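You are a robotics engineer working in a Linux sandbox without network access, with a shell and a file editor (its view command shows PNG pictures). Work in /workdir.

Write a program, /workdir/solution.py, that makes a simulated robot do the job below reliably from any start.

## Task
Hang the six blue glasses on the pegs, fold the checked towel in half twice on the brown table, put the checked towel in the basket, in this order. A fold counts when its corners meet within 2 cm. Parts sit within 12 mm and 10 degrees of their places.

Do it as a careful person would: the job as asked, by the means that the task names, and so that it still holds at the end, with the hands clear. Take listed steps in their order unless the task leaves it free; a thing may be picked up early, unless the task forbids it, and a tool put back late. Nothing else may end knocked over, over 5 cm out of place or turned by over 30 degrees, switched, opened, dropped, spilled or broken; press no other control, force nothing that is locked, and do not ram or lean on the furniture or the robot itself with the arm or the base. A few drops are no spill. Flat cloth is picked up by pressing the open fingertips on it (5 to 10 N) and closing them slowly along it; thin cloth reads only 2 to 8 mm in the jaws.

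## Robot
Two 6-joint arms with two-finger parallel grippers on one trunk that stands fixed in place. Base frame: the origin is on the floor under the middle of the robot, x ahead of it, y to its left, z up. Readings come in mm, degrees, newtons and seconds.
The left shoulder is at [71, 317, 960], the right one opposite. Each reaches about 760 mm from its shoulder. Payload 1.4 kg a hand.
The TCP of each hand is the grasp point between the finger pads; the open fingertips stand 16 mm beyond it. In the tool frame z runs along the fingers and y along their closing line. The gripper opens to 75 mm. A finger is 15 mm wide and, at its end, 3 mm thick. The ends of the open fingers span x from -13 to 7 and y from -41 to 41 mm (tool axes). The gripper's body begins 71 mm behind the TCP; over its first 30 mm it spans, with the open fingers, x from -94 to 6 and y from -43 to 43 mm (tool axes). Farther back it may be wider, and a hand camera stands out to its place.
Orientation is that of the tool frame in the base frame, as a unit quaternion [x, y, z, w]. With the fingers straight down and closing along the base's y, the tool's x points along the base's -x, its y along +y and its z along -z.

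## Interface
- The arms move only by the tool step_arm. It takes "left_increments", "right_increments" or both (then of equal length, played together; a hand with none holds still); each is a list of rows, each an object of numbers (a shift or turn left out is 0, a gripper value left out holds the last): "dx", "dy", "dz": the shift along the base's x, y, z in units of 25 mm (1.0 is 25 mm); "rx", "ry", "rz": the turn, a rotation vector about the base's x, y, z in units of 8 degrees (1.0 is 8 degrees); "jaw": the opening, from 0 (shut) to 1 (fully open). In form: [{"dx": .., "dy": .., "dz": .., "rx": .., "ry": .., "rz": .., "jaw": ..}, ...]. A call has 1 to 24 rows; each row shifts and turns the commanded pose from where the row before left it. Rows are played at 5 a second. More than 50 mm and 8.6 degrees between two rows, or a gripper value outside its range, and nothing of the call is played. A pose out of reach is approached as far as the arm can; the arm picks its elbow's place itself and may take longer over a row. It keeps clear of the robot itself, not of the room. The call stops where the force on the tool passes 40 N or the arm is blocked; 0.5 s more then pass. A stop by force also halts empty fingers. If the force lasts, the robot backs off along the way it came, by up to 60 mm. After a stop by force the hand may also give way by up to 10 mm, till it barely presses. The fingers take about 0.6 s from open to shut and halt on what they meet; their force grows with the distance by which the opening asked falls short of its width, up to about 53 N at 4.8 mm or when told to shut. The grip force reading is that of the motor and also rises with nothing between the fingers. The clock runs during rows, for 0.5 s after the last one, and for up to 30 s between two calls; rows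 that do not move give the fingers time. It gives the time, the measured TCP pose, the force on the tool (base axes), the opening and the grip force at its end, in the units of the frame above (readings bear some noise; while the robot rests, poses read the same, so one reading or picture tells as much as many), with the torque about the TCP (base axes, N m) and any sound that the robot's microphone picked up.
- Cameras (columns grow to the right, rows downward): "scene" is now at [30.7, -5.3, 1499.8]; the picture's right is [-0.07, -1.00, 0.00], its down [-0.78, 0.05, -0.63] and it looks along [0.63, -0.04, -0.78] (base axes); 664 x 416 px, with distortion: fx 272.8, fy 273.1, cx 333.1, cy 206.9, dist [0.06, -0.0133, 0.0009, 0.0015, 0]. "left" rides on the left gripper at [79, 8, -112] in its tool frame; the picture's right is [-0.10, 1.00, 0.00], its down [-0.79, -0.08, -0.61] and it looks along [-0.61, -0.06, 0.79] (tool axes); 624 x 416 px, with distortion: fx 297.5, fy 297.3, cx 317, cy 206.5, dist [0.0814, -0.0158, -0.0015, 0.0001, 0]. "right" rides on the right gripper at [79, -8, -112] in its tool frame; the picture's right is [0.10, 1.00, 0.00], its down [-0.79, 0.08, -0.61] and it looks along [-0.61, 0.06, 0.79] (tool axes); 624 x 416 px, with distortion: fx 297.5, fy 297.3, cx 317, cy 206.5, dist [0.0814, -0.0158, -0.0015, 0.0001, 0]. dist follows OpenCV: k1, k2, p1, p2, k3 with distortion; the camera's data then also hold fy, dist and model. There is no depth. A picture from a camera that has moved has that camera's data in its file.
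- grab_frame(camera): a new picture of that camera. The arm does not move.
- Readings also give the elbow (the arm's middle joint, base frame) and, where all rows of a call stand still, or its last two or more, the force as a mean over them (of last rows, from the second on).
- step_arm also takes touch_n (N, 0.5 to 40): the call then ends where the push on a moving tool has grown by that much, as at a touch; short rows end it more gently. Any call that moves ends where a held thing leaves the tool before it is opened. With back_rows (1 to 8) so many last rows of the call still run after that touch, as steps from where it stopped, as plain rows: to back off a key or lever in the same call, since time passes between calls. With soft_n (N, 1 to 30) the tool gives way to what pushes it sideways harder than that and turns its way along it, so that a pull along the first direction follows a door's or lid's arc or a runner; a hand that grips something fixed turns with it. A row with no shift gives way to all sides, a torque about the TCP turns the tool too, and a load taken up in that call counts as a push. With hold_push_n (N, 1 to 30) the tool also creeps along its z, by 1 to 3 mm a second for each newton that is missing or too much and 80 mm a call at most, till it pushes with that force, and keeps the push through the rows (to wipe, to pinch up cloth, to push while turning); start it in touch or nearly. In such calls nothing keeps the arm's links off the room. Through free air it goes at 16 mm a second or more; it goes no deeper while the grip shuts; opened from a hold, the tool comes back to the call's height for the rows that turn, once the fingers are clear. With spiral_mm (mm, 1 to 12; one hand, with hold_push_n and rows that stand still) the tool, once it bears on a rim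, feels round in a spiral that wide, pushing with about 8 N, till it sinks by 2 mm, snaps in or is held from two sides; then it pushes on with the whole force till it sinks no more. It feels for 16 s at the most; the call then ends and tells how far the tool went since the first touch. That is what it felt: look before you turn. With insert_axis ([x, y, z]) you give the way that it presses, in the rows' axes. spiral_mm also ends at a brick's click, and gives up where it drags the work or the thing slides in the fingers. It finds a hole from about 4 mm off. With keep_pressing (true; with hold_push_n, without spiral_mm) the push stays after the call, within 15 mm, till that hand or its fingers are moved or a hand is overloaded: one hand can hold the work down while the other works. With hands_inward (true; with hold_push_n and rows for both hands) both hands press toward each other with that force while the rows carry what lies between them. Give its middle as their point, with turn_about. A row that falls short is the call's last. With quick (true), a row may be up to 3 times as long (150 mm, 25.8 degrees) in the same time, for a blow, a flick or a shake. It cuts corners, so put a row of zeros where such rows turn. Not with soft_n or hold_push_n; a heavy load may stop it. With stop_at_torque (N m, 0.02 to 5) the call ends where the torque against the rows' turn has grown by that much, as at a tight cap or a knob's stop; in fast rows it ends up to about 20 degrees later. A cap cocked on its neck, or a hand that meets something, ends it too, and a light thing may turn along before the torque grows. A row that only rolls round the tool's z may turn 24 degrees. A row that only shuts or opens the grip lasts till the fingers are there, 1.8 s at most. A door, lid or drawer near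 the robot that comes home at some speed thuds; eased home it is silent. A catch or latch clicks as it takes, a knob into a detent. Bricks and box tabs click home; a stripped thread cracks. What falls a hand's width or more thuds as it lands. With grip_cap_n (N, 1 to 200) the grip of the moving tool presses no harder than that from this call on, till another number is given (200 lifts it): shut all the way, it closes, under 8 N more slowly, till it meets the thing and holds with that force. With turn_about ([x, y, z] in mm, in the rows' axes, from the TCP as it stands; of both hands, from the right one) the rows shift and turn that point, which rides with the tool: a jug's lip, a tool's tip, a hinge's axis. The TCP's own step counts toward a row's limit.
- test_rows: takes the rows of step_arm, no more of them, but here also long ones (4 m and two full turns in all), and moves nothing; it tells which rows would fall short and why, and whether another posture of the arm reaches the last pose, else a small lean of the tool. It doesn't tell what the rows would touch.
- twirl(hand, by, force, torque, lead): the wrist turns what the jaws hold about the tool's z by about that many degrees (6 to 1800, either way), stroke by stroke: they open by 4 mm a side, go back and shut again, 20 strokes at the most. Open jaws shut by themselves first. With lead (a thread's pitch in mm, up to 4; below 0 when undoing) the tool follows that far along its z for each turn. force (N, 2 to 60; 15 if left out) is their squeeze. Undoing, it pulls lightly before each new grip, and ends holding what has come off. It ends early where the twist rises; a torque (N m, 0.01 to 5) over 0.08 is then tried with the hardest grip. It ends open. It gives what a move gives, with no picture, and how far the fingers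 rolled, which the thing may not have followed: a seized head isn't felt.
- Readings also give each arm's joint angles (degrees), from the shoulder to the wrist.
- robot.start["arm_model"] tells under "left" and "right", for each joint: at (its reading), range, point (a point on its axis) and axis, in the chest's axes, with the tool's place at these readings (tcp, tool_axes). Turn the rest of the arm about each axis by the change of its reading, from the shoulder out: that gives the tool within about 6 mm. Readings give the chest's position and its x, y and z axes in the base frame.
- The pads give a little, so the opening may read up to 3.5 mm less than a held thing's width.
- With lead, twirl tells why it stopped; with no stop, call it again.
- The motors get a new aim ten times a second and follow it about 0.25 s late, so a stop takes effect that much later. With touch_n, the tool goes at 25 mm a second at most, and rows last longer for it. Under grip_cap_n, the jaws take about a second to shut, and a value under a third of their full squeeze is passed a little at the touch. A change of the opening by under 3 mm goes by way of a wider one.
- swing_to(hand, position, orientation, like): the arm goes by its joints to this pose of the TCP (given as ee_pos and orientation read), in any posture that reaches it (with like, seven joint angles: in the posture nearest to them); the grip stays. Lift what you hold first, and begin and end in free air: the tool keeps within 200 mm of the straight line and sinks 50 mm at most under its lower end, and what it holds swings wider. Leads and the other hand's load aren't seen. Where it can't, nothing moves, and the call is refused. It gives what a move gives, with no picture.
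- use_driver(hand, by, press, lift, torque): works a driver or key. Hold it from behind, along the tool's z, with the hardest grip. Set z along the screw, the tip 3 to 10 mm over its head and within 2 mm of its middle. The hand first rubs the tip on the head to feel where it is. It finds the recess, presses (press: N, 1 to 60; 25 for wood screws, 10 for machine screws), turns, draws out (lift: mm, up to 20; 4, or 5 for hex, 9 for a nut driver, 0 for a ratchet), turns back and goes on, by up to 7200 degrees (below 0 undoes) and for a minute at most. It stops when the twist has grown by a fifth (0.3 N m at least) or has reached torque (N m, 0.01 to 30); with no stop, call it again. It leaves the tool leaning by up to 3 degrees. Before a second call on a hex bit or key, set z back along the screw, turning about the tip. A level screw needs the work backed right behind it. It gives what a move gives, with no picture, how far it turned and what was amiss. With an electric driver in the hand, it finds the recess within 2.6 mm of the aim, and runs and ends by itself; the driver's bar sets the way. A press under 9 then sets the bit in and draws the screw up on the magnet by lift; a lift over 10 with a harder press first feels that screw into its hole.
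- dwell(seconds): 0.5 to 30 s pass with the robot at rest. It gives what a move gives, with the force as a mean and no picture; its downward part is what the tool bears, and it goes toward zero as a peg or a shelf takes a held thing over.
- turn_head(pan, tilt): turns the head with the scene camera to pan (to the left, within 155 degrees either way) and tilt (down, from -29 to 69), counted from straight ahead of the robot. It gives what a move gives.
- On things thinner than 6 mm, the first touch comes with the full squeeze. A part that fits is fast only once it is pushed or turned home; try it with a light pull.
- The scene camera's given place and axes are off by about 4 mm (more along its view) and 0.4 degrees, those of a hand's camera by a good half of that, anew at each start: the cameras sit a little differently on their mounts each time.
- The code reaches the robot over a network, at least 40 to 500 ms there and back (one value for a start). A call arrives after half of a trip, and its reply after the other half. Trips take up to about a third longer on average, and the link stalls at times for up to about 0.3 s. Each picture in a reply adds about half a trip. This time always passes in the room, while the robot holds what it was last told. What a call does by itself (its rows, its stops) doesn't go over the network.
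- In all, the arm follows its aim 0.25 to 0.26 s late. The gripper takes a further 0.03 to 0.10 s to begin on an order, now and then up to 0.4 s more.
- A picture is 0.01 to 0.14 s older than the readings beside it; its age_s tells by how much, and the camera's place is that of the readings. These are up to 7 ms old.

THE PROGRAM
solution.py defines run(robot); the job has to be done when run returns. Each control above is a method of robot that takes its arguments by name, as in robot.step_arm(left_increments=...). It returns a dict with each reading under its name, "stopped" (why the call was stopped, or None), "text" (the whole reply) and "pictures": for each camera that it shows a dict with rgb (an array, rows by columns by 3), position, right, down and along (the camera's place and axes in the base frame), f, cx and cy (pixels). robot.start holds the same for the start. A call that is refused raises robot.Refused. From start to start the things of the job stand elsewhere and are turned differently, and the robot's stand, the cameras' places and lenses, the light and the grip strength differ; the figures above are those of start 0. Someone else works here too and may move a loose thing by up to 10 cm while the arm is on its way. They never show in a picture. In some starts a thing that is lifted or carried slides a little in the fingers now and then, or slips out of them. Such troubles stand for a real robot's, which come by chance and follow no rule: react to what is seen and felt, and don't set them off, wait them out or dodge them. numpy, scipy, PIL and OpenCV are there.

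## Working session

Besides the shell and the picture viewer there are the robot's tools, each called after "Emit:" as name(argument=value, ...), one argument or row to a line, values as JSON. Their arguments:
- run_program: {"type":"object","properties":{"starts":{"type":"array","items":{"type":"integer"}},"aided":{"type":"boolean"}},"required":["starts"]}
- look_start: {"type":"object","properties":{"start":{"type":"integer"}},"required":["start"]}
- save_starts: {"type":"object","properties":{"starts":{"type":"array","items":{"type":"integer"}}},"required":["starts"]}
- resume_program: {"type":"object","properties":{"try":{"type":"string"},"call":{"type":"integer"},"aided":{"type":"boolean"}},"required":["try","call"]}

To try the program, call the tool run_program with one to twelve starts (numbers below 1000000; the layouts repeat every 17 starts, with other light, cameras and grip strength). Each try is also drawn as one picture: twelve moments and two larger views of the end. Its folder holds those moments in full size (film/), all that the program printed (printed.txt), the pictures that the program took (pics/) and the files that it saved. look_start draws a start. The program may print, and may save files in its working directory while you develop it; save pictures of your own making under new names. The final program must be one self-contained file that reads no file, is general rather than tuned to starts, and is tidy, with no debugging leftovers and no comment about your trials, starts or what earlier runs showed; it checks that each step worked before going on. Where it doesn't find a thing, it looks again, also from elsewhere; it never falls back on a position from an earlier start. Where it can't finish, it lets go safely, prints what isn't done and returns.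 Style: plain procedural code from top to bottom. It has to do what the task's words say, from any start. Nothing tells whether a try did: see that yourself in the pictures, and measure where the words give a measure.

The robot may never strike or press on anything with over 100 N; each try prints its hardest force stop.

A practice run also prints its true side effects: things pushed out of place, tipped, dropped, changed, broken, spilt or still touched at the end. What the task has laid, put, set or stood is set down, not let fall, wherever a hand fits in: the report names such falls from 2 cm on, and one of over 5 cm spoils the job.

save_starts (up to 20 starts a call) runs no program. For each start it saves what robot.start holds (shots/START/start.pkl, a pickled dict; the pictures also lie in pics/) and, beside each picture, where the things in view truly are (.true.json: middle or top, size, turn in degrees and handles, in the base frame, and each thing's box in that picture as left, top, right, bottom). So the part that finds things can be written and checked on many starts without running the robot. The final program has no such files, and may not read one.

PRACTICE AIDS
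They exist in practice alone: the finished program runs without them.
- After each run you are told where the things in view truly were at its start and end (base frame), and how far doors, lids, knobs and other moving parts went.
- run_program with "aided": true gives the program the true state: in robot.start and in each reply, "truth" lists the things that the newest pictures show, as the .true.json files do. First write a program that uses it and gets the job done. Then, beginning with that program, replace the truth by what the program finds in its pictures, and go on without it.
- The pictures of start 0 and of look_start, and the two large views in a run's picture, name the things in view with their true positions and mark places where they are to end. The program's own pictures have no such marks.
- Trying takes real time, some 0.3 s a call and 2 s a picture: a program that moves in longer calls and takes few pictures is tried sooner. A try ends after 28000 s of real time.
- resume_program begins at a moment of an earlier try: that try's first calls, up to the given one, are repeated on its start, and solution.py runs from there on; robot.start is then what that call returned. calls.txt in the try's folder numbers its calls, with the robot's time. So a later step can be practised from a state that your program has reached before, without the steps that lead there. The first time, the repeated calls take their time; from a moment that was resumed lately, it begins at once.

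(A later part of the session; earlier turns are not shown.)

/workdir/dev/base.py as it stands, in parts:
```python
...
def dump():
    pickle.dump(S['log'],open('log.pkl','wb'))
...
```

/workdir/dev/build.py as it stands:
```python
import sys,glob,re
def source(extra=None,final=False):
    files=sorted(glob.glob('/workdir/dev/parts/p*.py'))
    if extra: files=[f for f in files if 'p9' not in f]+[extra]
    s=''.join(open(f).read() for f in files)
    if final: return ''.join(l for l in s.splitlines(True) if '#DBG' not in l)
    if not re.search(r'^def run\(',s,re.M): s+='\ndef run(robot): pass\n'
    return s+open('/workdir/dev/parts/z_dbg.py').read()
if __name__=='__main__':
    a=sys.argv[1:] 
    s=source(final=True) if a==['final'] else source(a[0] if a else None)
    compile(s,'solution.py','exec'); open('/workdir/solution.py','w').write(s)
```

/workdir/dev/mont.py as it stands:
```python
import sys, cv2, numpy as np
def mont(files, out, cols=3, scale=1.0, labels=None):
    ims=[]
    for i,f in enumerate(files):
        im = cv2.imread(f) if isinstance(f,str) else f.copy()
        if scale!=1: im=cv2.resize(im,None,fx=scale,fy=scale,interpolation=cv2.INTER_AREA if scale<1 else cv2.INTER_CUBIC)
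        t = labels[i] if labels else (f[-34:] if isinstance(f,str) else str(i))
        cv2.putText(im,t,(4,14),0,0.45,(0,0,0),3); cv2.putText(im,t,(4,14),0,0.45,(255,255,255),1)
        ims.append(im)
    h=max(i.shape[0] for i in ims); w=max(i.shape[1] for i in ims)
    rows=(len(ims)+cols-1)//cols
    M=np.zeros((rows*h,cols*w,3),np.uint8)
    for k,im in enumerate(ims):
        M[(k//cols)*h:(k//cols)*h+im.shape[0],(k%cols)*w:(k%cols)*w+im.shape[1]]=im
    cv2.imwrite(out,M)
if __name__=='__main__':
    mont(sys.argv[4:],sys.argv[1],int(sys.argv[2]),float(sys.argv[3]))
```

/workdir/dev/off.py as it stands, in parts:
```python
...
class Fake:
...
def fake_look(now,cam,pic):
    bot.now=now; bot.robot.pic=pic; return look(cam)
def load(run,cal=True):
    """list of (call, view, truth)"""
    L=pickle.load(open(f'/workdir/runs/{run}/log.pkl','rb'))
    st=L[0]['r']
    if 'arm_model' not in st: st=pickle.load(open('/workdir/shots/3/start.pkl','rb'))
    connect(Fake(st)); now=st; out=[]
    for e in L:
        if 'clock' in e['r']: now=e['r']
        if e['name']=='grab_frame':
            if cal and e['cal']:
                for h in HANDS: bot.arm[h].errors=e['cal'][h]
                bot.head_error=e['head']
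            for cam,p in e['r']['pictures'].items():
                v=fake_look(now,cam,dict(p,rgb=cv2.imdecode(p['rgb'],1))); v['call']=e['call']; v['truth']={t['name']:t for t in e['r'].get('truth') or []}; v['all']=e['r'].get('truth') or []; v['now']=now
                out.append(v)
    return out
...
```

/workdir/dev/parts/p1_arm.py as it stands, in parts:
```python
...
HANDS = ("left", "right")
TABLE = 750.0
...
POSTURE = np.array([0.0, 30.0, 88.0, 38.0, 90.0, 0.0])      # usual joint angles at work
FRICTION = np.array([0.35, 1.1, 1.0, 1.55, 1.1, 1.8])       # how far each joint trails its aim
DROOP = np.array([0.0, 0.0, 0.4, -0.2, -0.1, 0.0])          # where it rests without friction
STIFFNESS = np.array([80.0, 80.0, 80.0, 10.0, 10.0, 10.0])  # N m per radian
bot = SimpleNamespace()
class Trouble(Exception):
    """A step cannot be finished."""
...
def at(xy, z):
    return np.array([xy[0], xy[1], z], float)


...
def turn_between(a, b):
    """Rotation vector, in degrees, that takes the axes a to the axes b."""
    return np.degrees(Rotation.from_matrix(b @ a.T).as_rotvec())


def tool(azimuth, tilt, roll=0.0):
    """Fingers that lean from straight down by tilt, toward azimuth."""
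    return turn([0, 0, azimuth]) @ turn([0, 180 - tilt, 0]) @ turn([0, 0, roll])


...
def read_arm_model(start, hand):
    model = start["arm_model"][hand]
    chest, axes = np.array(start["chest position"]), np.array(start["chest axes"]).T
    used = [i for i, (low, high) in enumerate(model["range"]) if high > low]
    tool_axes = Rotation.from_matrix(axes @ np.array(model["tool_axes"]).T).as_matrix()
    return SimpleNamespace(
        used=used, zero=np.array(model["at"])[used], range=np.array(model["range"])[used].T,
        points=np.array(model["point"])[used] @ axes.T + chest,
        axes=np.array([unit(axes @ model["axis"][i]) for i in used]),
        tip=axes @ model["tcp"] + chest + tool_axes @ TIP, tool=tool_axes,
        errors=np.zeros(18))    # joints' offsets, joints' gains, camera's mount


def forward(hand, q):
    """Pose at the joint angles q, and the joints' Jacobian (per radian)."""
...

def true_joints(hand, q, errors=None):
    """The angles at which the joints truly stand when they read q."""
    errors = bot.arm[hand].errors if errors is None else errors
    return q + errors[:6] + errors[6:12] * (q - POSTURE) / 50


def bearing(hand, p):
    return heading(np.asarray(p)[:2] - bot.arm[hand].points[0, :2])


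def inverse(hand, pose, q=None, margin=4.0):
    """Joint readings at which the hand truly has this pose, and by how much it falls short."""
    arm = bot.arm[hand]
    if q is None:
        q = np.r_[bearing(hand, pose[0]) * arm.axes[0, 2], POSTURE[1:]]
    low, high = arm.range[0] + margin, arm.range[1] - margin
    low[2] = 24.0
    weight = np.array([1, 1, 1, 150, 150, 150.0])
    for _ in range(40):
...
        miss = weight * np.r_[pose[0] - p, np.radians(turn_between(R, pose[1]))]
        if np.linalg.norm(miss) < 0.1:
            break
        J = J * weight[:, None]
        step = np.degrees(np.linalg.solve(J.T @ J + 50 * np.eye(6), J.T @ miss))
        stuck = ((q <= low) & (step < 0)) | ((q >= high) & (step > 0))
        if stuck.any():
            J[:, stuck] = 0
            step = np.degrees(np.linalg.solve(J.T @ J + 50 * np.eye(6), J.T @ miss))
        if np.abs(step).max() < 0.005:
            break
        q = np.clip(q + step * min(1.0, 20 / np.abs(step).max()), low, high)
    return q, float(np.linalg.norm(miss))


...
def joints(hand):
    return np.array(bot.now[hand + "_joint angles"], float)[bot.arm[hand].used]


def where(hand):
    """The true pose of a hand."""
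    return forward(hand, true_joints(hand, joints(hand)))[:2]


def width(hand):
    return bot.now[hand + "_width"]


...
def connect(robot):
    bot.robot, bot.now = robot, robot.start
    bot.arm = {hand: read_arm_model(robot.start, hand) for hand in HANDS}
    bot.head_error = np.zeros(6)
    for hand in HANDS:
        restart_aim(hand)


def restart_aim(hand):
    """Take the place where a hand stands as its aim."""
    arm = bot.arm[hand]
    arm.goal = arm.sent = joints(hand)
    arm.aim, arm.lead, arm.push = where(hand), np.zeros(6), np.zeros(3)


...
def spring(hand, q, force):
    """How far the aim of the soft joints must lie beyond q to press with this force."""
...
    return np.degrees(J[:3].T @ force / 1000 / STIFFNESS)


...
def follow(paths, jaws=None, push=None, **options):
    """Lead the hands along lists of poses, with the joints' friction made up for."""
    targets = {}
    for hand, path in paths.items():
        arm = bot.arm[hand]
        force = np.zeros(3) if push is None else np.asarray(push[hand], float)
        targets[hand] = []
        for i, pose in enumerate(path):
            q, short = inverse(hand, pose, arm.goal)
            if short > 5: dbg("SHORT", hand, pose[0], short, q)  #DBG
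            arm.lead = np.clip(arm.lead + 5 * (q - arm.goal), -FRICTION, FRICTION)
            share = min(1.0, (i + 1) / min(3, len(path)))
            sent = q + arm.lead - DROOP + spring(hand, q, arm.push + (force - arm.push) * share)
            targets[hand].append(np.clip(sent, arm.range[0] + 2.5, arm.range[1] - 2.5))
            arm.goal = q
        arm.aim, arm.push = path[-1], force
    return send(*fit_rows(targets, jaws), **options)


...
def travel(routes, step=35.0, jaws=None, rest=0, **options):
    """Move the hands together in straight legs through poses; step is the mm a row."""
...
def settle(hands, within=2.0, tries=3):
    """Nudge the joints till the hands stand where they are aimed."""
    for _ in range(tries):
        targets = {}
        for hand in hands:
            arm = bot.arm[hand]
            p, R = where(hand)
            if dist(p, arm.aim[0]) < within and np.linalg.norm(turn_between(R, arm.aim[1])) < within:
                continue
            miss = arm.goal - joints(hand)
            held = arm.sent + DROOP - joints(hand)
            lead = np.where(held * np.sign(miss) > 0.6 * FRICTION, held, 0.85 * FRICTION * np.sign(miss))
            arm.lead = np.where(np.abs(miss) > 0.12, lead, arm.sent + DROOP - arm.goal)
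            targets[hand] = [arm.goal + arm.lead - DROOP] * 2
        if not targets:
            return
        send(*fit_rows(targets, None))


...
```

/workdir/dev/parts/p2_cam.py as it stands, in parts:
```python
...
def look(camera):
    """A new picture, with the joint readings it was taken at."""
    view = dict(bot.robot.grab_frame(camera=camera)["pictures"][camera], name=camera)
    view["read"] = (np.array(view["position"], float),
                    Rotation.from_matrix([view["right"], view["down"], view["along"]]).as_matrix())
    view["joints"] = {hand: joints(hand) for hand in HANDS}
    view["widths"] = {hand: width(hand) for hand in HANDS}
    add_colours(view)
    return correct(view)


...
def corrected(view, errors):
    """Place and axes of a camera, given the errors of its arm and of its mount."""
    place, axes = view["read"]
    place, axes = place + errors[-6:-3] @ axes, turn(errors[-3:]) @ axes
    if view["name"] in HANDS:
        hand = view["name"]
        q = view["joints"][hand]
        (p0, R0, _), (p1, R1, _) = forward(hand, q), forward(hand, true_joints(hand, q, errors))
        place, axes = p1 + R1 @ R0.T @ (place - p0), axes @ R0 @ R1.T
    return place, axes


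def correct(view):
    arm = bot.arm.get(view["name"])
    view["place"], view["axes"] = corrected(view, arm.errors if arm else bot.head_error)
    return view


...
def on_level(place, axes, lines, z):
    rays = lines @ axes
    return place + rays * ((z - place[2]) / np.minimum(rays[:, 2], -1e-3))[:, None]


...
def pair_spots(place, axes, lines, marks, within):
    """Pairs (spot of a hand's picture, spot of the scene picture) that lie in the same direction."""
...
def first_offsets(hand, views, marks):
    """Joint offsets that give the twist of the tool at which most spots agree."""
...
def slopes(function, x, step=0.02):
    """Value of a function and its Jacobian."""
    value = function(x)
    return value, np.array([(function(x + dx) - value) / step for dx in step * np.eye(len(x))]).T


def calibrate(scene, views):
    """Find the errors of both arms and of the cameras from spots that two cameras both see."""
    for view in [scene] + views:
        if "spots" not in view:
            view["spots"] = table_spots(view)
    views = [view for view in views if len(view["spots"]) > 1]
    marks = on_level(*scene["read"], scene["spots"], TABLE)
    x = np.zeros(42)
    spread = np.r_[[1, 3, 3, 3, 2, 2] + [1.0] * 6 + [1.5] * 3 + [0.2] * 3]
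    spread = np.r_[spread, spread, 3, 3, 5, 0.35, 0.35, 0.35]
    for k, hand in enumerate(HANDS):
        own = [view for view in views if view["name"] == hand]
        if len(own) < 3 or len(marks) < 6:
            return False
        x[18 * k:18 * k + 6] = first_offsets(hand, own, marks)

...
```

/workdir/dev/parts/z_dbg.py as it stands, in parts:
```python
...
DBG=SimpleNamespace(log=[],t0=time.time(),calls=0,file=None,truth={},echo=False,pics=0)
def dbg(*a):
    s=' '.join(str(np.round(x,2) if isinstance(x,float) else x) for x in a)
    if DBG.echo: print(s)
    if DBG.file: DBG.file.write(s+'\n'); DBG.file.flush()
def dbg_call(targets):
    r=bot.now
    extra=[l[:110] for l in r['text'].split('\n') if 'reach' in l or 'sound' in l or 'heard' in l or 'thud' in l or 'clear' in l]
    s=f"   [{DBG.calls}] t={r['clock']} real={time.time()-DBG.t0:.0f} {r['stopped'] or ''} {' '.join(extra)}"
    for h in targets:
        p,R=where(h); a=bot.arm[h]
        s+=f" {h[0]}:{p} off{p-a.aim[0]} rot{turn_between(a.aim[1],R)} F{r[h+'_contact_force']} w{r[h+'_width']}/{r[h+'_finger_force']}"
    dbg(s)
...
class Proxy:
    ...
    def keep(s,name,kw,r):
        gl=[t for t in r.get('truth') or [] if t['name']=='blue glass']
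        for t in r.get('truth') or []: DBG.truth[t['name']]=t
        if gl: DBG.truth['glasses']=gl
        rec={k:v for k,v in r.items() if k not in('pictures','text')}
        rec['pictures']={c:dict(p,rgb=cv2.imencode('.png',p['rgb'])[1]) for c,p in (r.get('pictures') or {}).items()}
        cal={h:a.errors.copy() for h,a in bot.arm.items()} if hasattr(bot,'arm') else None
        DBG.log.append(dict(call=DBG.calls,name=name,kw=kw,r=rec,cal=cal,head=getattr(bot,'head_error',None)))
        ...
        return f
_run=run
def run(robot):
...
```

View /workdir/dev/m1.png

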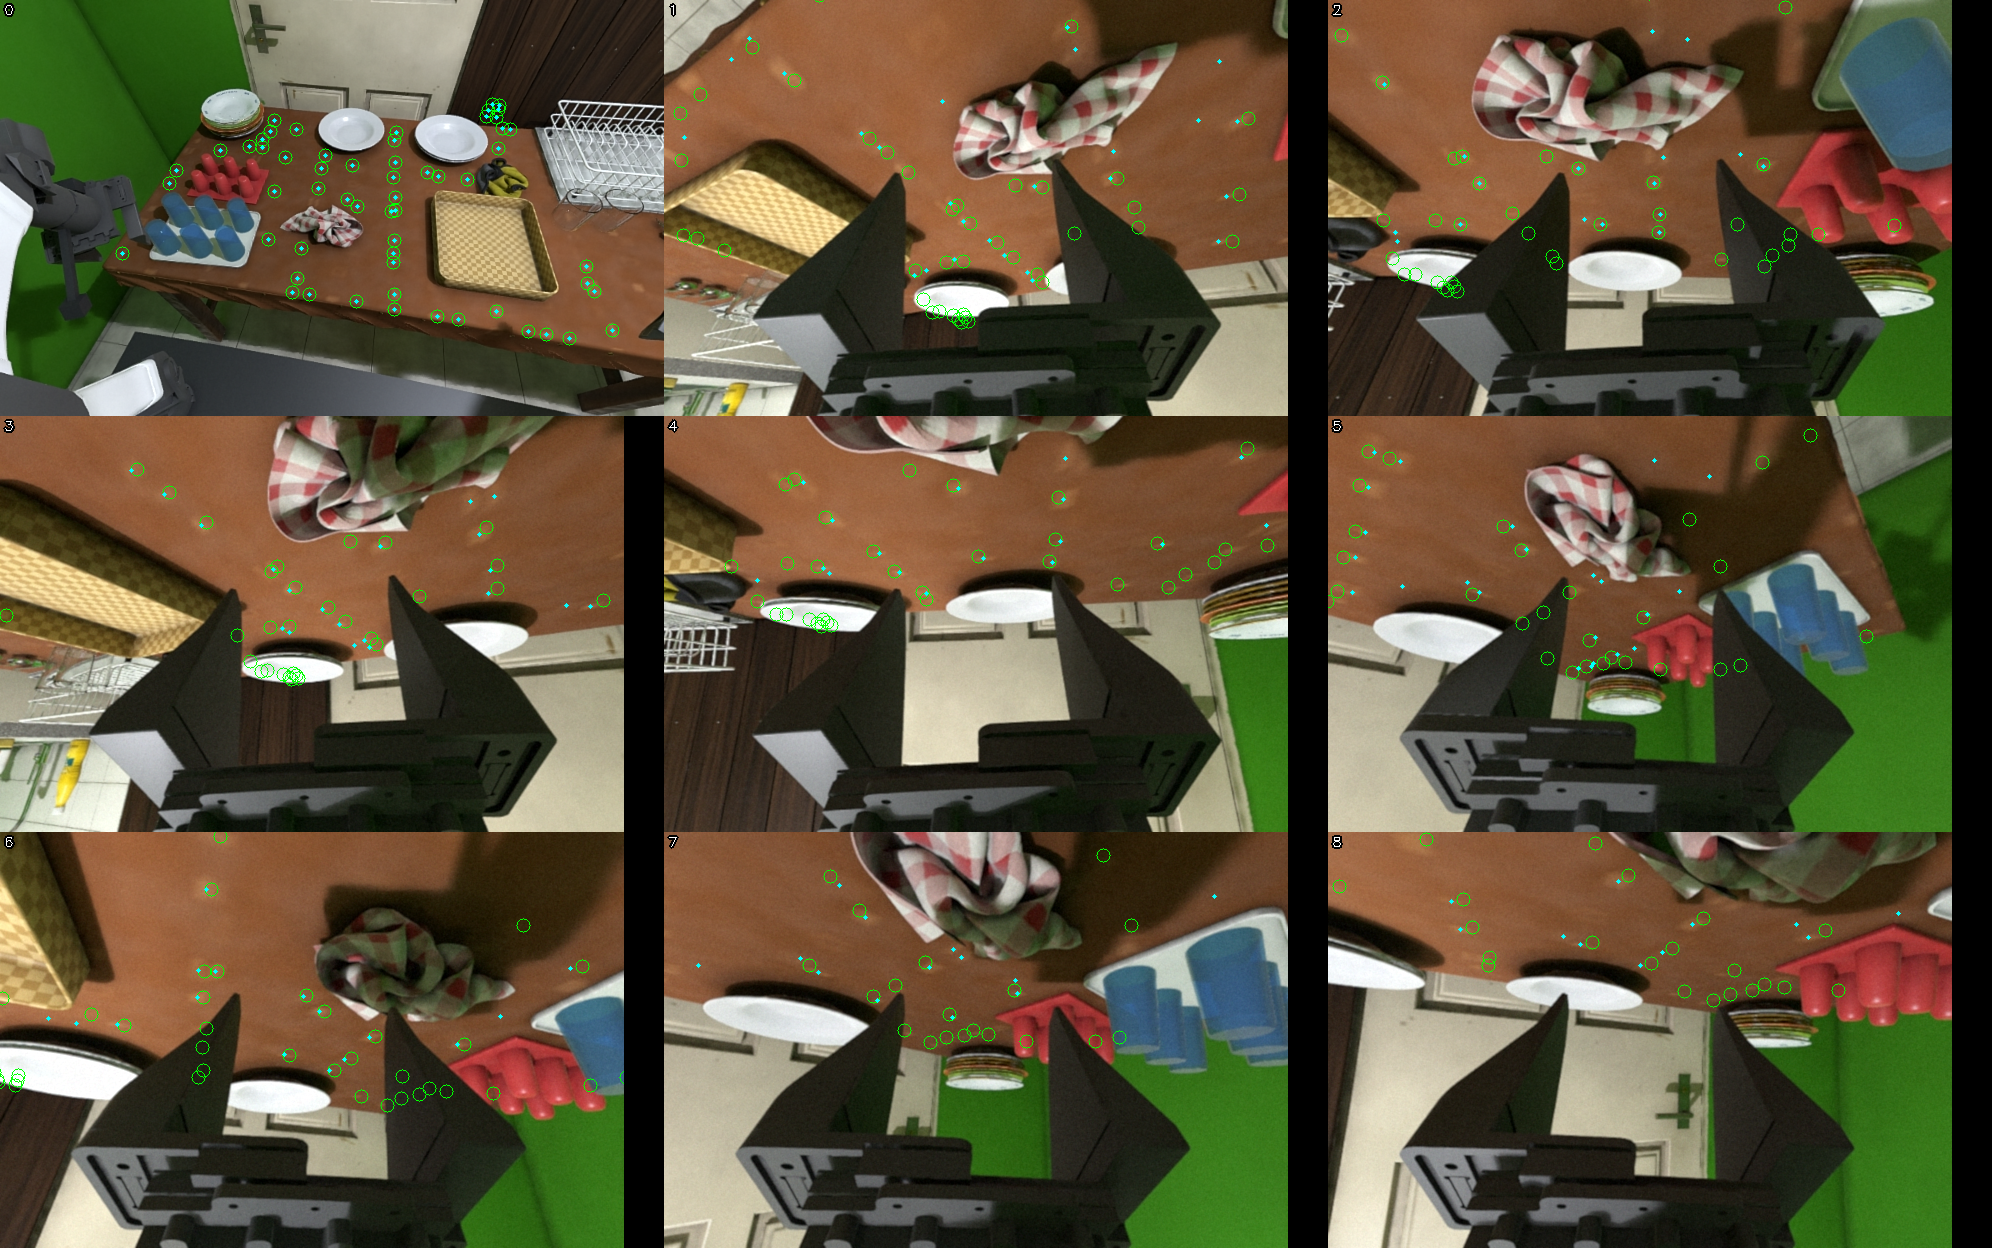

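```bash
cd /workdir/dev; cat > t_play.py <<'EOF'
from off import *
import base
np.set_printoptions(precision=1)
for st in (5,10,3):
    connect(Fake(pickle.load(open(f'../shots/{st}/start.pkl','rb'))))
    L=pickle.load(open(f'../runs/005_start{st}/log.pkl','rb'))
    V=[dict(fake_look(e['now'],cam,c),tag=e['tag'],e=e) for e in L for cam,c in (e['pics'] or {}).items()]
    calibrate(V[0],[v for v in V if v['tag'] in 'TBL' and v['name']!='scene'])
    s=correct(V[0]); marks=on_level(s['place'],s['axes'],s['spots'],750)
    prev={}
    for v in V:
        h=v['name']
        if h=='scene': continue
        q=v['joints'][h]; dq=q-prev.get(h,q); prev[h]=q
        if len(v['spots'])<9: continue
        E=bot.arm[h].errors.copy(); 
        def score(d):
            e=E.copy(); e[4]+=d[0]; e[5]+=d[1]; e[3]+=d[2]
            return np.exp(-(pair_spots(*corrected(v,e),v['spots'],marks,0)[2]/1.2)**2).sum()
        d=max(itertools.product(np.arange(-4,4.1,1),np.arange(-4,4.1,1),(-1,0,1)),key=score); x=np.array([0,0,0,d[2],d[0],d[1]],float)
        for w in (2,1.5):
            own,oth,_=pair_spots(*corrected(v,E+np.r_[x,np.zeros(12)]),v['spots'],marks,w)
            def f(x):
                p,a=corrected(v,E+np.r_[x,np.zeros(12)]); X=(marks[oth]-p)@a.T
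                r=(X-v['spots'][own]*X[:,2:])[:,:2].ravel()/2
                return np.r_[r/(1+r*r)**.25,x/[.5,.4,.4,1,2,2]]
            r=least_squares(f,x); x=r.x
        p,R,J=forward(h,true_joints(h,q))
        com=R@[-40,0,-90]; tau=[J[2,j]+np.cross(J[3:,j],com)[2] for j in (4,5)]
        print(st,h[0],len(own),'err',x+true_joints(h,q)-q,'dq',dq.round(0),'q',q[4:].round(0),'lever',np.array(tau).round(0),round(np.median(np.abs(r.fun)),2))
EOF
python3 t_play.py
```

```text
calib [(149, 3.85), (114, 4.94)] 426 59 [-1.3 -1.5  2.  -1.6 -2.9  1.2  0.1 -0.  -0.1 -0.6 -0.7 -1.7  1.5 -0.2 -0.7 -0.  -0.   0.1] [-0.7 -0.4  0.9  0.1 -2.1  0.6  0.1  0.2 -0.3 -1.1 -0.5 -1.5 -0.8 -0.4 -0.6 -0.  -0.  -0.1] [-0.9  0.9  6.2  0.   0.2 -0.4]
5 l 3 err [-1.5 -1.7  1.8 -2.5 -2.9  1.3] dq [0. 0. 0. 0. 0. 0.] q [89. -1.] lever [-6.  1.] 0.26
5 l 10 err [-1.7 -1.5  2.1 -1.6 -3.   1. ] dq [15.  5. -4. -4.  0.  0.] q [90. -0.] lever [-6.  1.] 0.27
5 l 8 err [-1.3 -1.5  2.1 -1.5 -3.5  0.3] dq [-17.   6.  -7.  -5.   2.   8.] q [91.  8.] lever [-4.  1.] 0.19
5 l 8 err [-1.6 -1.6  2.  -1.4 -2.8  2.6] dq [ 13.   1.  -1.  -7.  -0. -24.] q [ 91. -16.] lever [-1. -0.] 0.22
5 l 6 err [-1.6 -1.6  2.  -1.6 -2.1  2.1] dq [  8.  14. -20.   5.  -6.  -6.] q [91.  1.] lever [-2.  0.] 0.31
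5 l 13 err [-1.3 -1.2  2.2 -2.6 -2.5  2.4] dq [ -2.  -7.  -2.  38. -11. -23.] q [ 80. -23.] lever [-16.   0.] 0.18
5 l 7 err [-1.4 -1.5  2.  -1.7 -2.8 -0.3] dq [ 13. -23.  36.  -9.  15.  66.] q [95. 44.] lever [-3.  2.] 0.07
5 l 17 err [-1.3 -1.5  2.  -1.9 -2.1  2.6] dq [ 34.   7. -14.   8.  -4. -42.] q [91.  2.] lever [-4.  0.] 0.15
5 l 9 err [-1.1 -1.5  2.1 -1.6 -3.   0.6] dq [-10.   4.   2. -10.   5.  16.] q [96. 18.] lever [1. 1.] 0.09
5 l 15 err [-1.  -1.4  2.1 -1.2 -1.9  2.3] dq [ 10.   3.  -0. -12.  -5. -16.] q [91.  2.] lever [-3.  0.] 0.17
5 l 13 err [-0.8 -1.6  2.1 -1.  -3.4  0.7] dq [ -3.   4.   0. -14.  12.  15.] q [103.  16.] lever [10.  0.] 0.16
5 l 17 err [-1.1 -1.3  2.2 -1.3 -2.7  0.3] dq [  8. -11. -12.   1.   1.  32.] q [88. -3.] lever [-6.  0.] 0.15
5 l 7 err [-1.2 -1.7  1.8 -1.7 -2.8  0. ] dq [ 11.   3.  24. -16.  13.  30.] q [101.  27.] lever [9. 0.] 0.21
5 r 16 err [-0.6 -0.9  1.1  0.3 -1.   2.1] dq [0. 0. 0. 0. 0. 0.] q [91.  2.] lever [-2.  0.] 0.53
5 r 13 err [-0.6 -0.5  1.   0.2 -2.7 -0.3] dq [ -8.   0.  12. -12.   8.  16.] q [99. 18.] lever [8. 0.] 0.25
5 r 6 err [-0.9 -0.4  1.2  0.9 -1.5  1.5] dq [  5.   7. -11.  -9.  -8. -16.] q [91.  2.] lever [-1.  0.] 0.33
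5 r 7 err [-0.3 -0.4  1.1  0.8 -3.  -0.3] dq [ -2.   0.   7. -16.  14.  13.] q [106.  15.] lever [14.  0.] 0.25
5 r 10 err [-0.7 -0.6  0.9 -0.  -1.5  1.6] dq [ -4. -11.  18.  21. -21. -50.] q [ 85. -36.] lever [-6. -1.] 0.24
5 r 11 err [-0.7 -0.4  1.2  1.1 -2.6 -0.9] dq [  4.  -4. -18.  -1.   4.  33.] q [89. -3.] lever [-4.  0.] 0.36
5 r 7 err [-0.7 -0.4  1.   0.1 -2.1 -0.5] dq [ 12.   6.  15. -10.  17.  29.] q [106.  26.] lever [16.  0.] 0.22
5 r 11 err [-0.6 -0.4  0.8 -0.8 -1.9  1.2] dq [-37. -18.  10.  27. -15. -24.] q [91.  2.] lever [-2.  0.] 0.15
5 r 16 err [-0.9 -0.7  1.   0.2 -2.3 -0.6] dq [ 11.  10. -10.  -6.   8.  25.] q [99. 27.] lever [6. 0.] 0.27
5 r 19 err [-0.5 -0.7  0.5 -0.4 -2.   2. ] dq [-32. -17.  14.  10. -11. -43.] q [ 88. -16.] lever [-4.  0.] 0.36
5 r 11 err [-0.7 -0.4  0.9  1.1 -2.   1.3] dq [ -0.  -2.  16. -32. -15. -12.] q [ 73. -28.] lever [-23.   0.] 0.15
calib [(115, 2.71), (118, 1.58)] 358 51 [-0.1  2.6 -2.9  5.3  0.6 -3.6 -1.1 -0.2  0.3 -0.1  0.2 -0.8  0.6 -0.4 -0.  -0.1 -0.  -0. ] [ 1.1 -0.8  1.2 -0.5  2.   1.1  0.1  0.3 -0.2 -0.1  0.1 -0.1  1.3 -0.2 -0.4  0.  -0.   0. ] [ 2.9 -1.3 -5.3  0.1  0.   0. ]
10 l 8 err [-0.2  2.5 -2.8  5.2  0.2 -3.2] dq [0. 0. 0. 0. 0. 0.] q [91.  1.] lever [ 2. -0.] 0.24
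10 l 7 err [-0.   2.7 -2.9  5.1  0.5 -3. ] dq [ 12.  11. -10.  -4.  -0.  -0.] q [90.  1.] lever [ 2. -0.] 0.27
10 l 9 err [ 0.1  2.6 -2.9  5.4  0.4 -3. ] dq [ 13.   4.  -3.  -6.  -0. -25.] q [ 91. -16.] lever [ 5. -1.] 0.28
10 l 12 err [ 0.3  2.8 -2.9  5.2  0.8 -2.3] dq [  1.  -6.  -2.  38. -10. -23.] q [ 80. -22.] lever [-10.   0.] 0.39
10 l 4 err [-0.4  2.7 -2.8  5.6  0.1 -3.6] dq [ 16. -16.  25.  -5.  14.  66.] q [95. 44.] lever [3. 1.] 0.15
10 l 10 err [-1.3  2.6 -3.1  5.2  0.9 -4.1] dq [ 30.  18. -31.  14.  -4. -42.] q [91.  2.] lever [ 2. -0.] 0.21
10 l 14 err [-0.6  2.5 -3.1  5.2  0.6 -4.3] dq [ -9.   0.   6. -10.   5.  16.] q [96. 18.] lever [ 8. -0.] 0.23
10 l 9 err [-1.1  2.5 -3.   5.3  1.  -3.9] dq [  7.   8.  -8.  -9.  -5. -16.] q [91.  2.] lever [ 3. -0.] 0.12
10 l 7 err [-0.6  2.7 -2.9  4.8  0.7 -3.6] dq [ -4.  -8.  15.  20. -15. -51.] q [ 88. -35.] lever [ 3. -0.] 0.22
10 l 13 err [-0.9  2.9 -2.8  5.1  0.8 -3.9] dq [  5.  -6. -16.   1.   1.  33.] q [89. -2.] lever [-0. -0.] 0.19
10 r 17 err [ 1.3 -0.7  1.2 -0.6  2.6  1.4] dq [0. 0. 0. 0. 0. 0.] q [91.  1.] lever [ 4. -0.] 0.3
10 r 14 err [ 1.4 -0.9  1.2 -0.4  2.   1.1] dq [ -8.   3.   4. -11.   8.  16.] q [99. 18.] lever [13. -0.] 0.4
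10 r 12 err [ 1.3 -0.8  1.3 -0.5  2.7  1.3] dq [  6.   6.  -3. -12.  -8. -16.] q [91.  2.] lever [ 4. -0.] 0.21
10 r 10 err [ 1.2 -0.8  1.2 -0.5  1.9  0.8] dq [ -2.   4.   1. -14.  15.  13.] q [106.  15.] lever [18. -0.] 0.14
10 r 5 err [ 1.4 -0.8  1.2 -0.6  2.2  1.4] dq [ -7. -10.  13.  24. -21. -50.] q [ 85. -36.] lever [ 0. -1.] 0.2
10 r 19 err [ 1.2 -0.7  1.2 -0.5  2.3  0.9] dq [  7.  -7. -13.  -2.   3.  33.] q [88. -2.] lever [ 1. -0.] 0.37
10 r 7 err [ 1.6 -1.1  1.2 -0.3  4.  -0. ] dq [-28.  -5. -14.  34. -15. -24.] q [91.  2.] lever [ 4. -0.] 0.48
10 r 13 err [ 1.2 -0.8  1.3 -0.7  2.   1.3] dq [ 11.  11. -10.  -5.   7.  25.] q [98. 27.] lever [12. -0.] 0.15
10 r 10 err [ 1.1 -1.   1.2 -0.6  1.8  1.2] dq [-32. -18.  14.  10. -11. -44.] q [ 88. -17.] lever [ 2. -0.] 0.31
calib [(149, 1.69), (131, 1.34)] 390 73 [ 0.1  1.7 -2.3  3.9  0.9 -1.1 -0.7 -0.   0.2 -0.   0.2 -0.5  0.8 -0.1 -0.2  0.  -0.   0. ] [ 0.7 -0.7  1.5 -0.6  1.6 -2.   0.2  0.5 -0.1  0.1  0.1 -0.2 -0.3 -0.7 -0.1  0.   0.   0. ] [ 2.4  1.1 -2.9  0.1 -0.1  0.4]
3 l 4 err [ 0.3  1.6 -2.3  3.8  0.6 -0.7] dq [0. 0. 0. 0. 0. 0.] q [90. -1.] lever [ 1. -0.] 0.14
3 l 8 err [ 0.1  1.8 -2.2  3.7  0.5 -0.9] dq [16.  6. -4. -5. -0.  1.] q [90. -0.] lever [ 1. -0.] 0.19
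3 l 9 err [ 0.1  1.7 -2.3  4.   0.6 -0.7] dq [ 13.   2.   0.  -7.  -0. -24.] q [ 91. -16.] lever [ 6. -1.] 0.12
3 l 8 err [ 0.3  1.6 -2.3  4.1  0.5 -0.7] dq [ -2.  14. -22.   3.  -1.  -1.] q [90.  0.] lever [ 1. -0.] 0.22
3 l 16 err [ 0.5  1.8 -2.2  3.9  0.9 -0.4] dq [ -2.  -8.  -1.  38. -10. -23.] q [ 80. -23.] lever [-11.   0.] 0.25
3 l 7 err [ 0.1  1.5 -2.1  4.2  0.7 -0.6] dq [ 13. -21.  33.  -8.  15.  66.] q [95. 44.] lever [3. 1.] 0.43
3 l 23 err [-0.4  1.7 -2.3  3.9  1.2 -1.3] dq [ 32.   7. -13.   8.  -4. -42.] q [90.  2.] lever [ 2. -0.] 0.3
3 l 10 err [-0.1  1.7 -2.3  3.8  0.8 -1.3] dq [-10.   5.   1.  -9.   6.  16.] q [96. 18.] lever [ 8. -0.] 0.25
3 l 13 err [-0.4  1.7 -2.3  4.   1.3 -1.2] dq [ 10.   3.  -1. -12.  -5. -16.] q [91.  2.] lever [ 3. -0.] 0.13
3 l 9 err [-0.   1.5 -2.3  4.1  0.8 -1.4] dq [ -3.   4.   0. -14.  12.  15.] q [103.  17.] lever [17. -0.] 0.16
3 l 20 err [-0.3  1.8 -2.2  4.   0.9 -1.5] dq [  8. -11. -11.  -0.   1.  32.] q [89. -3.] lever [-0. -0.] 0.25
3 r 13 err [ 0.9 -0.6  1.5 -0.6  2.  -1.9] dq [0. 0. 0. 0. 0. 0.] q [91.  2.] lever [ 3. -0.] 0.3
3 r 12 err [ 1.  -0.6  1.6 -0.6  1.6 -2.1] dq [ -8.   0.  11. -11.   8.  16.] q [99. 18.] lever [13. -0.] 0.12
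3 r 12 err [ 0.8 -0.6  1.5 -0.6  2.  -1.3] dq [  4.   7. -11.  -9.  -8. -16.] q [91.  2.] lever [ 3. -0.] 0.31
3 r 10 err [ 1.  -0.6  1.5 -0.6  1.6 -2.3] dq [ -3.   0.   6. -16.  14.  13.] q [106.  15.] lever [18. -0.] 0.11
3 r 9 err [ 0.9 -0.5  1.5 -0.9  1.7 -1.9] dq [ -3. -11.  18.  21. -21. -50.] q [ 85. -36.] lever [-0. -1.] 0.19
3 r 16 err [ 0.8 -0.7  1.5 -0.4  1.8 -2.3] dq [  5.  -4. -18.  -1.   4.  34.] q [89. -2.] lever [ 1. -1.] 0.21
3 r 7 err [ 0.8 -0.5  1.6 -0.8  1.7 -2.2] dq [12.  7. 14. -9. 17. 29.] q [106.  27.] lever [21. -0.] 0.14
3 r 14 err [ 0.9 -1.   1.4 -0.5  1.8 -1.7] dq [-37. -18.  10.  27. -15. -25.] q [91.  2.] lever [ 4. -0.] 0.2
3 r 13 err [ 0.8 -0.7  1.6 -0.7  1.7 -2.1] dq [ 11.   9. -10.  -6.   7.  25.] q [98. 27.] lever [12. -0.] 0.18
3 r 16 err [ 0.6 -1.   1.5 -0.7  1.4 -2. ] dq [-32. -18.  14.  10. -11. -43.] q [ 88. -16.] lever [ 2. -0.] 0.25
3 r 9 err [ 0.7 -0.9  1.5 -0.8  1.6 -1.8] dq [ -1.  -2.  16. -32. -15. -13.] q [ 73. -29.] lever [-18.  -0.] 0.16
```

```bash
cd /workdir/dev; python3 - <<'EOF'
s=open('parts/p1_arm.py').read()
s=s.replace("""        errors=np.zeros(18))    # joints' offsets, joints' gains, camera's mount
""","""        side=np.zeros(6),       # which way each joint last turned, from -1 to 1
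        errors=np.zeros(24))    # offset, gain and play of the joints, error of the camera's mount
""")
a=s.index('def true_joints('); b=s.index('def bearing(')
s=s[:a]+'''def true_joints(q, side, errors):
    """The angles at which the joints truly stand when they read q."""
    return q + errors[:6] + errors[6:12] * (q - POSTURE) / 50 - errors[12:18] * side


def read_joints(angles, side, errors):
    """What the joints read when they truly stand at these angles."""
    return POSTURE + (angles - true_joints(POSTURE, side, errors)) / (1 + errors[6:12] / 50)


'''+s[b:]
s=s.replace('"""Joint readings at which the hand truly has this pose, and by how much it falls short."""','"""True joint angles for a pose, and by how much they fall short of it."""')
s=s.replace("""    low, high = arm.range[0] + margin, arm.range[1] - margin
""","""    low, high = true_joints(arm.range + [[margin], [-margin]], 0, arm.errors)
""")
s=s.replace("""        p, R, J = forward(hand, true_joints(hand, q))
        miss""","""        p, R, J = forward(hand, q)
        miss""")
a=s.index('def where('); b=s.index('def width(')
s=s[:a]+'''def angles(hand):
    return true_joints(joints(hand), bot.arm[hand].side, bot.arm[hand].errors)


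def where(hand):
    """The true pose of a hand."""
    return forward(hand, angles(hand))[:2]


'''+s[b:]
s=s.replace("""    arm.goal = arm.sent = joints(hand)
    arm.aim, arm.lead, arm.push = where(hand), np.zeros(6), np.zeros(3)
""","""    arm.sent, arm.goal = joints(hand), angles(hand)
    arm.aim, arm.push = where(hand), np.zeros(3)
""")
s=s.replace("""    J = forward(hand, true_joints(hand, q))[2]
    return np.degrees(J[:3].T @ force / 1000 / STIFFNESS)""","""    return np.degrees(forward(hand, q)[2][:3].T @ force / 1000 / STIFFNESS)""")
s=s.replace("""            arm.lead = np.clip(arm.lead + 5 * (q - arm.goal), -FRICTION, FRICTION)
""","""            arm.side = np.clip(arm.side + (q - arm.goal) / 0.3, -1, 1)
""")
s=s.replace("""            sent = q + arm.lead - DROOP + spring(hand, q, arm.push + (force - arm.push) * share)
""","""            sent = (read_joints(q, arm.side, arm.errors) + FRICTION * arm.side - DROOP
                    + spring(hand, q, arm.push + (force - arm.push) * share))
""")
a=s.index("            miss = arm.goal - joints(hand)"); b=s.index("        if not targets:")
s=s[:a]+'''            miss, held = arm.goal - angles(hand), arm.sent + DROOP - joints(hand)
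            off = np.abs(miss) > np.where(miss * arm.side > 0.5 * np.abs(miss), 0.1, 0.25)
            arm.side = np.where(off, np.sign(miss), arm.side)
            lead = np.where(held * arm.side > 0.6 * FRICTION, held, 0.85 * FRICTION * arm.side)
            sent = read_joints(arm.goal, arm.side, arm.errors) + lead - DROOP
            targets[hand] = [np.where(off, sent, arm.sent)] * 2
'''+s[b:]
open('parts/p1_arm.py','w').write(s)

s=open('parts/p2_cam.py').read()
s=s.replace("""    view["joints"] = {hand: joints(hand) for hand in HANDS}
""","""    view["joints"] = {hand: joints(hand) for hand in HANDS}
    view["sides"] = {hand: bot.arm[hand].side for hand in HANDS}
""")
s=s.replace("""        q = view["joints"][hand]
        (p0, R0, _), (p1, R1, _) = forward(hand, q), forward(hand, true_joints(hand, q, errors))
""","""        q, side = view["joints"][hand], view["sides"][hand]
        (p0, R0, _), (p1, R1, _) = forward(hand, q), forward(hand, true_joints(q, side, errors))
""")
a=s.index("    x = np.zeros(42)")
s=s[:a]+'''    spread = np.r_[1, 3, 3, 3, 2, 2, [0.8] * 6, 0.2, 0.1, 0.1, 0.4, 0.4, 0.6, [1.5] * 3, [0.2] * 3]
    usual = np.r_[np.zeros(12), 0.2, 0, 0, 0.3, 0.35, 0.4, np.zeros(6)]
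    spread, usual = np.r_[spread, spread, 3, 3, 5, [0.35] * 3], np.r_[usual, usual, np.zeros(6)]
    x = usual.copy()
    for k, hand in enumerate(HANDS):
        own = [view for view in views if view["name"] == hand]
        if len(own) < 3 or len(marks) < 6:
            return False
        x[24 * k:24 * k + 6] = first_offsets(hand, own, marks)

    for within in (3.5, 3.0, 2.5, 2.0, 2.0, 1.6, 1.6):
        normal, pull = np.diag(spread ** -2.0), (usual - x) / spread ** 2
        left_over = {hand: [] for hand in HANDS}
        marks = on_level(*corrected(scene, x[48:]), scene["spots"], TABLE)
        for view in views:
            hand = view["name"]
            used = np.r_[24 * HANDS.index(hand) + np.arange(24), 48:54]
            own, other, _ = pair_spots(*corrected(view, x[used[:24]]), view["spots"], marks, within)

            def misses(errors):
                place, axes = corrected(view, errors[:24])
                X = (on_level(*corrected(scene, errors[24:]), scene["spots"][other], TABLE) - place) @ axes.T
                q = view["joints"][hand]
                tip = forward(hand, true_joints(q, 0, errors))[0] - forward(hand, q)[0]
                return np.r_[(X - view["spots"][own] * X[:, 2:])[:, :2].ravel(), tip / 10]

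            miss, J = slopes(misses, x[used])
            slack = J[:, :6] * 0.15
            weight = np.linalg.inv(np.diag(4 + miss ** 2) + slack @ slack.T)
            normal[np.ix_(used, used)] += J.T @ weight @ J
            pull[used] -= J.T @ weight @ miss
            left_over[hand] += list(np.abs(miss[:-3]))
        x += np.linalg.solve(normal, pull)
    dbg("calib", [(len(m) // 2, round(float(np.median(m)), 2)) for m in left_over.values()], sum(len(v["spots"]) for v in views), len(marks), "\\n", x[:24], "\\n", x[24:48], x[48:])  #DBG
    for k, hand in enumerate(HANDS):
        bot.arm[hand].errors = x[24 * k:24 * k + 24]
        bot.arm[hand].goal, bot.arm[hand].aim = angles(hand), where(hand)
    bot.head_error = x[48:]
    return all(len(miss) >= 36 and np.median(miss) < 2.0 for miss in left_over.values())


def ready_pose(hand):
    """Where a hand waits, clear of the table and of the scene camera's view."""
    side = 1 if hand == "left" else -1
    return np.array([250.0, 430.0 * side, 1000.0]), tool(30 * side, 25)


def park(hands=HANDS):
    travel({hand: [(at(bot.arm[hand].aim[0], max(bot.arm[hand].aim[0][2], 930)), bot.arm[hand].aim[1]),
                   ready_pose(hand)] for hand in hands}, step=44)


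def survey():
    """Look at the table from many postures, and calibrate the arms and the cameras with it."""
    travel({hand: [ready_pose(hand)] for hand in HANDS}, step=44)
    bot.now = bot.robot.turn_head(pan=6, tilt=52)
    bot.first_scene, bot.views = look("scene"), []
    stops = [(400, 430, 950, 12, 0, 0), (450, 330, 910, 22, 12, 15), (390, 200, 950, 14, -12, -18),
             (470, 60, 920, 30, 10, 20), (380, -20, 900, 16, 25, -5), (420, 120, 900, 24, -10, 0),
             (500, 400, 930, 40, 0, -15), (400, 300, 890, 6, 14, 12)]
    for again in (0, 1):
        for x, y, z, tilt, yaw, roll in stops:
            places = {"left": np.array([x + 30 * again, y, z]),
                      "right": np.array([x + 30 * again, y - 370, z])}
            travel({hand: [(p, tool(bearing(hand, p) + yaw, tilt + 6 * again + 10 * (p[1] > 0 and hand == "right"), roll))]
                    for hand, p in places.items()}, step=44, rest=1)
            bot.views += [look(hand) for hand in HANDS]
        if calibrate(bot.first_scene, bot.views):
            return
    raise Trouble("the cameras do not agree on where the table is")
'''
open('parts/p2_cam.py','w').write(s)

s=open('parts/z_dbg.py').read()
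s=s.replace("{h:a.errors.copy() for","{h:(a.errors.copy(),a.side.copy(),a.sent.copy(),a.goal.copy()) for")
s=s.replace("_run=run","""def dbg_mark(name,**extra):
    keep={k:v for k,v in vars(bot).items() if k not in('robot','views','first_scene')}
    pickle.dump((DBG.calls,keep,DBG.truth,extra),open(f'mark_{name}.pkl','wb')); dbg('MARK',name,'call',DBG.calls)
def dbg_resume(robot,run,name):
    DBG.calls,keep,DBG.truth,extra=pickle.load(open(f'/workdir/runs/{run}/mark_{name}.pkl','rb'))
    vars(bot).update(keep); bot.robot=robot; return extra
_run=run""")
s=s.replace("rot{turn_between(a.aim[1],R)}","rot{turn_between(a.aim[1],R)} held{a.sent+DROOP-joints(h)}")
open('parts/z_dbg.py','w').write(s)
s=open('off.py').read()
s=s.replace("bot.arm[h].errors=e['cal'][h]","bot.arm[h].errors,bot.arm[h].side=e['cal'][h][:2]")
s=s.replace("if cal and e['cal']:","if e['cal']:")
open('off.py','w').write(s)
EOF
cat > t_r.py <<'EOF'
from off import *
connect(Fake(pickle.load(open('../shots/3/start.pkl','rb'))))
stops = [(400, 430, 950, 12, 0, 0), (450, 330, 910, 22, 12, 15), (390, 200, 950, 14, -12, -18),
             (470, 60, 920, 30, 10, 20), (380, -20, 900, 16, 25, -5), (420, 120, 900, 24, -10, 0),
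             (500, 400, 930, 40, 0, -15), (400, 300, 890, 6, 14, 12)]
for hand in HANDS:
  print(bot.arm[hand].range)
  for again in (0,1):
    q0=inverse(hand,ready_pose(hand))[0]
    for x,y,z,tilt,yaw,roll in stops:
        p=np.array([x+30*again,y-370*(hand=='right'),z]); q,e=inverse(hand,(p,tool(bearing(hand,p)+yaw,tilt+6*again+10*(p[1]>0 and hand=='right'),roll)))
        print(hand,p,q,round(e,1),(q-q0).round(0)); q0=q
for s in range(17):
    st=pickle.load(open(f'../shots/{s}/start.pkl','rb')); print(s,st['left_ee_pos'],st['right_ee_pos'])
EOF
python3 t_r.py
```

```text
[[-148.  -88.    2.  -88.    2. -118.]
 [ 173.  118.  175.   88.  178.  118.]]
left [400 430 950] [-20.9  19.1  84.3  64.6  90.   -0. ] 0.0 [ 14.  42. -31.   2.   2.   5.]
left [450 330 910] [-1.7 16.7 97.9 44.1 95.4 -1.3] 0.0 [ 19.  -2.  14. -20.   5.  -1.]
left [390 200 950] [14.5 13.1 92.2 61.1 86.5  4. ] 0.0 [16. -4. -6. 17. -9.  5.]
left [470  60 920] [33.7 27.4 82.9 40.4 96.6 -8.3] 0.0 [ 19.  14.  -9. -21.  10. -12.]
left [380 -20 900] [44.7 36.5 69.9 59.  96.6 28.8] 0.0 [ 11.   9. -13.  19.  -0.  37.]
left [420 120 900] [25.8 17.3 99.7 39.4 85.6 -9.9] 0.0 [-19. -19.  30. -20. -11. -39.]
left [500 400 930] [-14.8  12.7 104.9  22.4  88.7  13.5] 0.0 [-41.  -5.   5. -17.   3.  23.]
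left [400 300 890] [ 0.4 21.5 95.  57.7 91.5  2.4] 0.0 [ 15.   9. -10.  35.   3. -11.]
left [430 430 950] [-19.4  19.3  84.4  58.2  90.   -0. ] 0.0 [ 16.  42. -31.  -4.   2.   5.]
left [480 330 910] [-0.9 17.9 97.8 37.1 97.1 -1.5] 0.1 [ 19.  -1.  13. -21.   7.  -1.]
left [420 200 950] [12.5 13.7 92.2 54.7 84.9  3.9] 0.0 [ 13.  -4.  -6.  18. -12.   5.]
left [500  60 920] [32.4 28.1 84.3 32.4 98.  -8.8] 0.1 [ 20.  14.  -8. -22.  13. -13.]
left [410 -20 900] [43.2 35.9 71.8 52.4 99.4 29.1] 0.0 [ 11.   8. -13.  20.   1.  38.]
left [450 120 900] [ 23.5  17.9 100.6  31.9  84.4  -9.8] 0.1 [-20. -18.  29. -20. -15. -39.]
left [530 400 930] [-13.9  14.9 105.7  13.5  88.6  13.7] 0.0 [-37.  -3.   5. -18.   4.  23.]
left [430 300 890] [ 1.1 22.3 93.8 52.4 93.1  2.8] 0.0 [ 15.   7. -12.  39.   4. -11.]
[[-148.  -88.    2.  -88.    2. -118.]
 [ 173.  118.  175.   88.  178.  118.]]
right [400  60 950] [46.6 42.3 49.9 65.8 90.   0. ] 0.0 [ 82.  65. -65.   3.   2.   5.]
right [450 -40 910] [31.5 34.4 72.2 52.1 84.7  1.8] 0.0 [-15.  -8.  22. -14.  -5.   2.]
right [ 390 -170  950] [23.8 15.3 89.4 61.6 93.4 -4.1] 0.0 [ -8. -19.  17.  10.   9.  -6.]
right [ 470 -310  920] [ -5.4  13.2 102.3  35.2  83.    7.8] 0.0 [-29.  -2.  13. -26. -10.  12.]
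right [ 380 -390  900] [-15.3   9.6 107.9  47.9  83.4 -28.7] 0.0 [-10.  -4.   6.  13.   0. -37.]
right [ 420 -250  900] [  8.8   9.1 109.9  37.4  94.4  10. ] 0.0 [ 24.  -1.   2. -11.  11.  39.]
right [500  30 930] [ 38.5  27.1  91.3  11.6  91.3 -13.9] 0.0 [ 30.  18. -19. -26.  -3. -24.]
right [400 -70 890] [33.7 37.8 70.2 66.2 88.5 -2.3] 0.0 [ -5.  11. -21.  55.  -3.  12.]
right [430  60 950] [44.2 40.  55.3 56.7 90.   0. ] 0.1 [ 79.  62. -60.  -6.   2.   5.]
right [480 -40 910] [29.1 34.3 73.7 44.7 83.2  2. ] 0.1 [-15.  -6.  18. -12.  -7.   2.]
right [ 420 -170  950] [22.8 15.8 89.6 55.3 95.  -4. ] 0.0 [ -6. -19.  16.  11.  12.  -6.]
right [ 500 -310  920] [ -5.7  14.9 102.7  27.3  81.6   8.3] 0.0 [-28.  -1.  13. -28. -13.  12.]
right [ 410 -390  900] [-15.4  10.8 107.3  41.9  80.6 -29.3] 0.0 [-10.  -4.   5.  15.  -1. -38.]
right [ 450 -250  900] [  8.7  10.4 110.2  29.9  95.7   9.9] 0.0 [ 24.  -0.   3. -12.  15.  39.]
right [530  30 930] [ 36.7  29.2  92.6   2.2  91.3 -14.1] 0.0 [ 28.  19. -18. -28.  -4. -24.]
right [430 -70 890] [30.9 37.5 70.6 60.4 86.9 -2.7] 0.0 [ -6.   8. -22.  58.  -4.  11.]
0 [171.9, 531.0, 1024.1] [270.4, -12.2, 985.2]
1 [156.9, 534.1, 1002.4] [270.5, 12.7, 984.8]
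2 [281.9, 279.3, 983.1] [268.4, -42.6, 984.7]
3 [179.8, 532.1, 982.6] [269.9, -16.8, 985.3]
4 [229.3, 497.2, 1024.2] [267.4, -48.5, 984.8]
5 [174.6, 528.5, 981.3] [272.0, -3.1, 984.7]
6 [215.4, 512.9, 1003.2] [269.6, -27.1, 985.0]
7 [210.3, 508.5, 982.2] [269.5, -36.9, 985.5]
8 [160.0, 544.4, 982.7] [269.1, 24.3, 986.3]
9 [312.9, 371.7, 1018.6] [309.9, -301.4, 1015.1]
10 [211.9, 513.2, 980.3] [271.0, -25.7, 985.5]
11 [157.7, 539.6, 1022.2] [269.6, 25.2, 985.6]
12 [318.3, 306.1, 983.3] [270.6, -12.2, 985.7]
13 [228.6, 498.0, 1005.5] [267.0, -54.0, 1005.5]
14 [289.9, 268.1, 1017.3] [268.3, -45.3, 984.9]
15 [189.5, 520.5, 980.1] [268.5, -25.2, 985.3]
16 [211.6, 510.4, 1024.3] [271.2, -9.3, 985.3]
```

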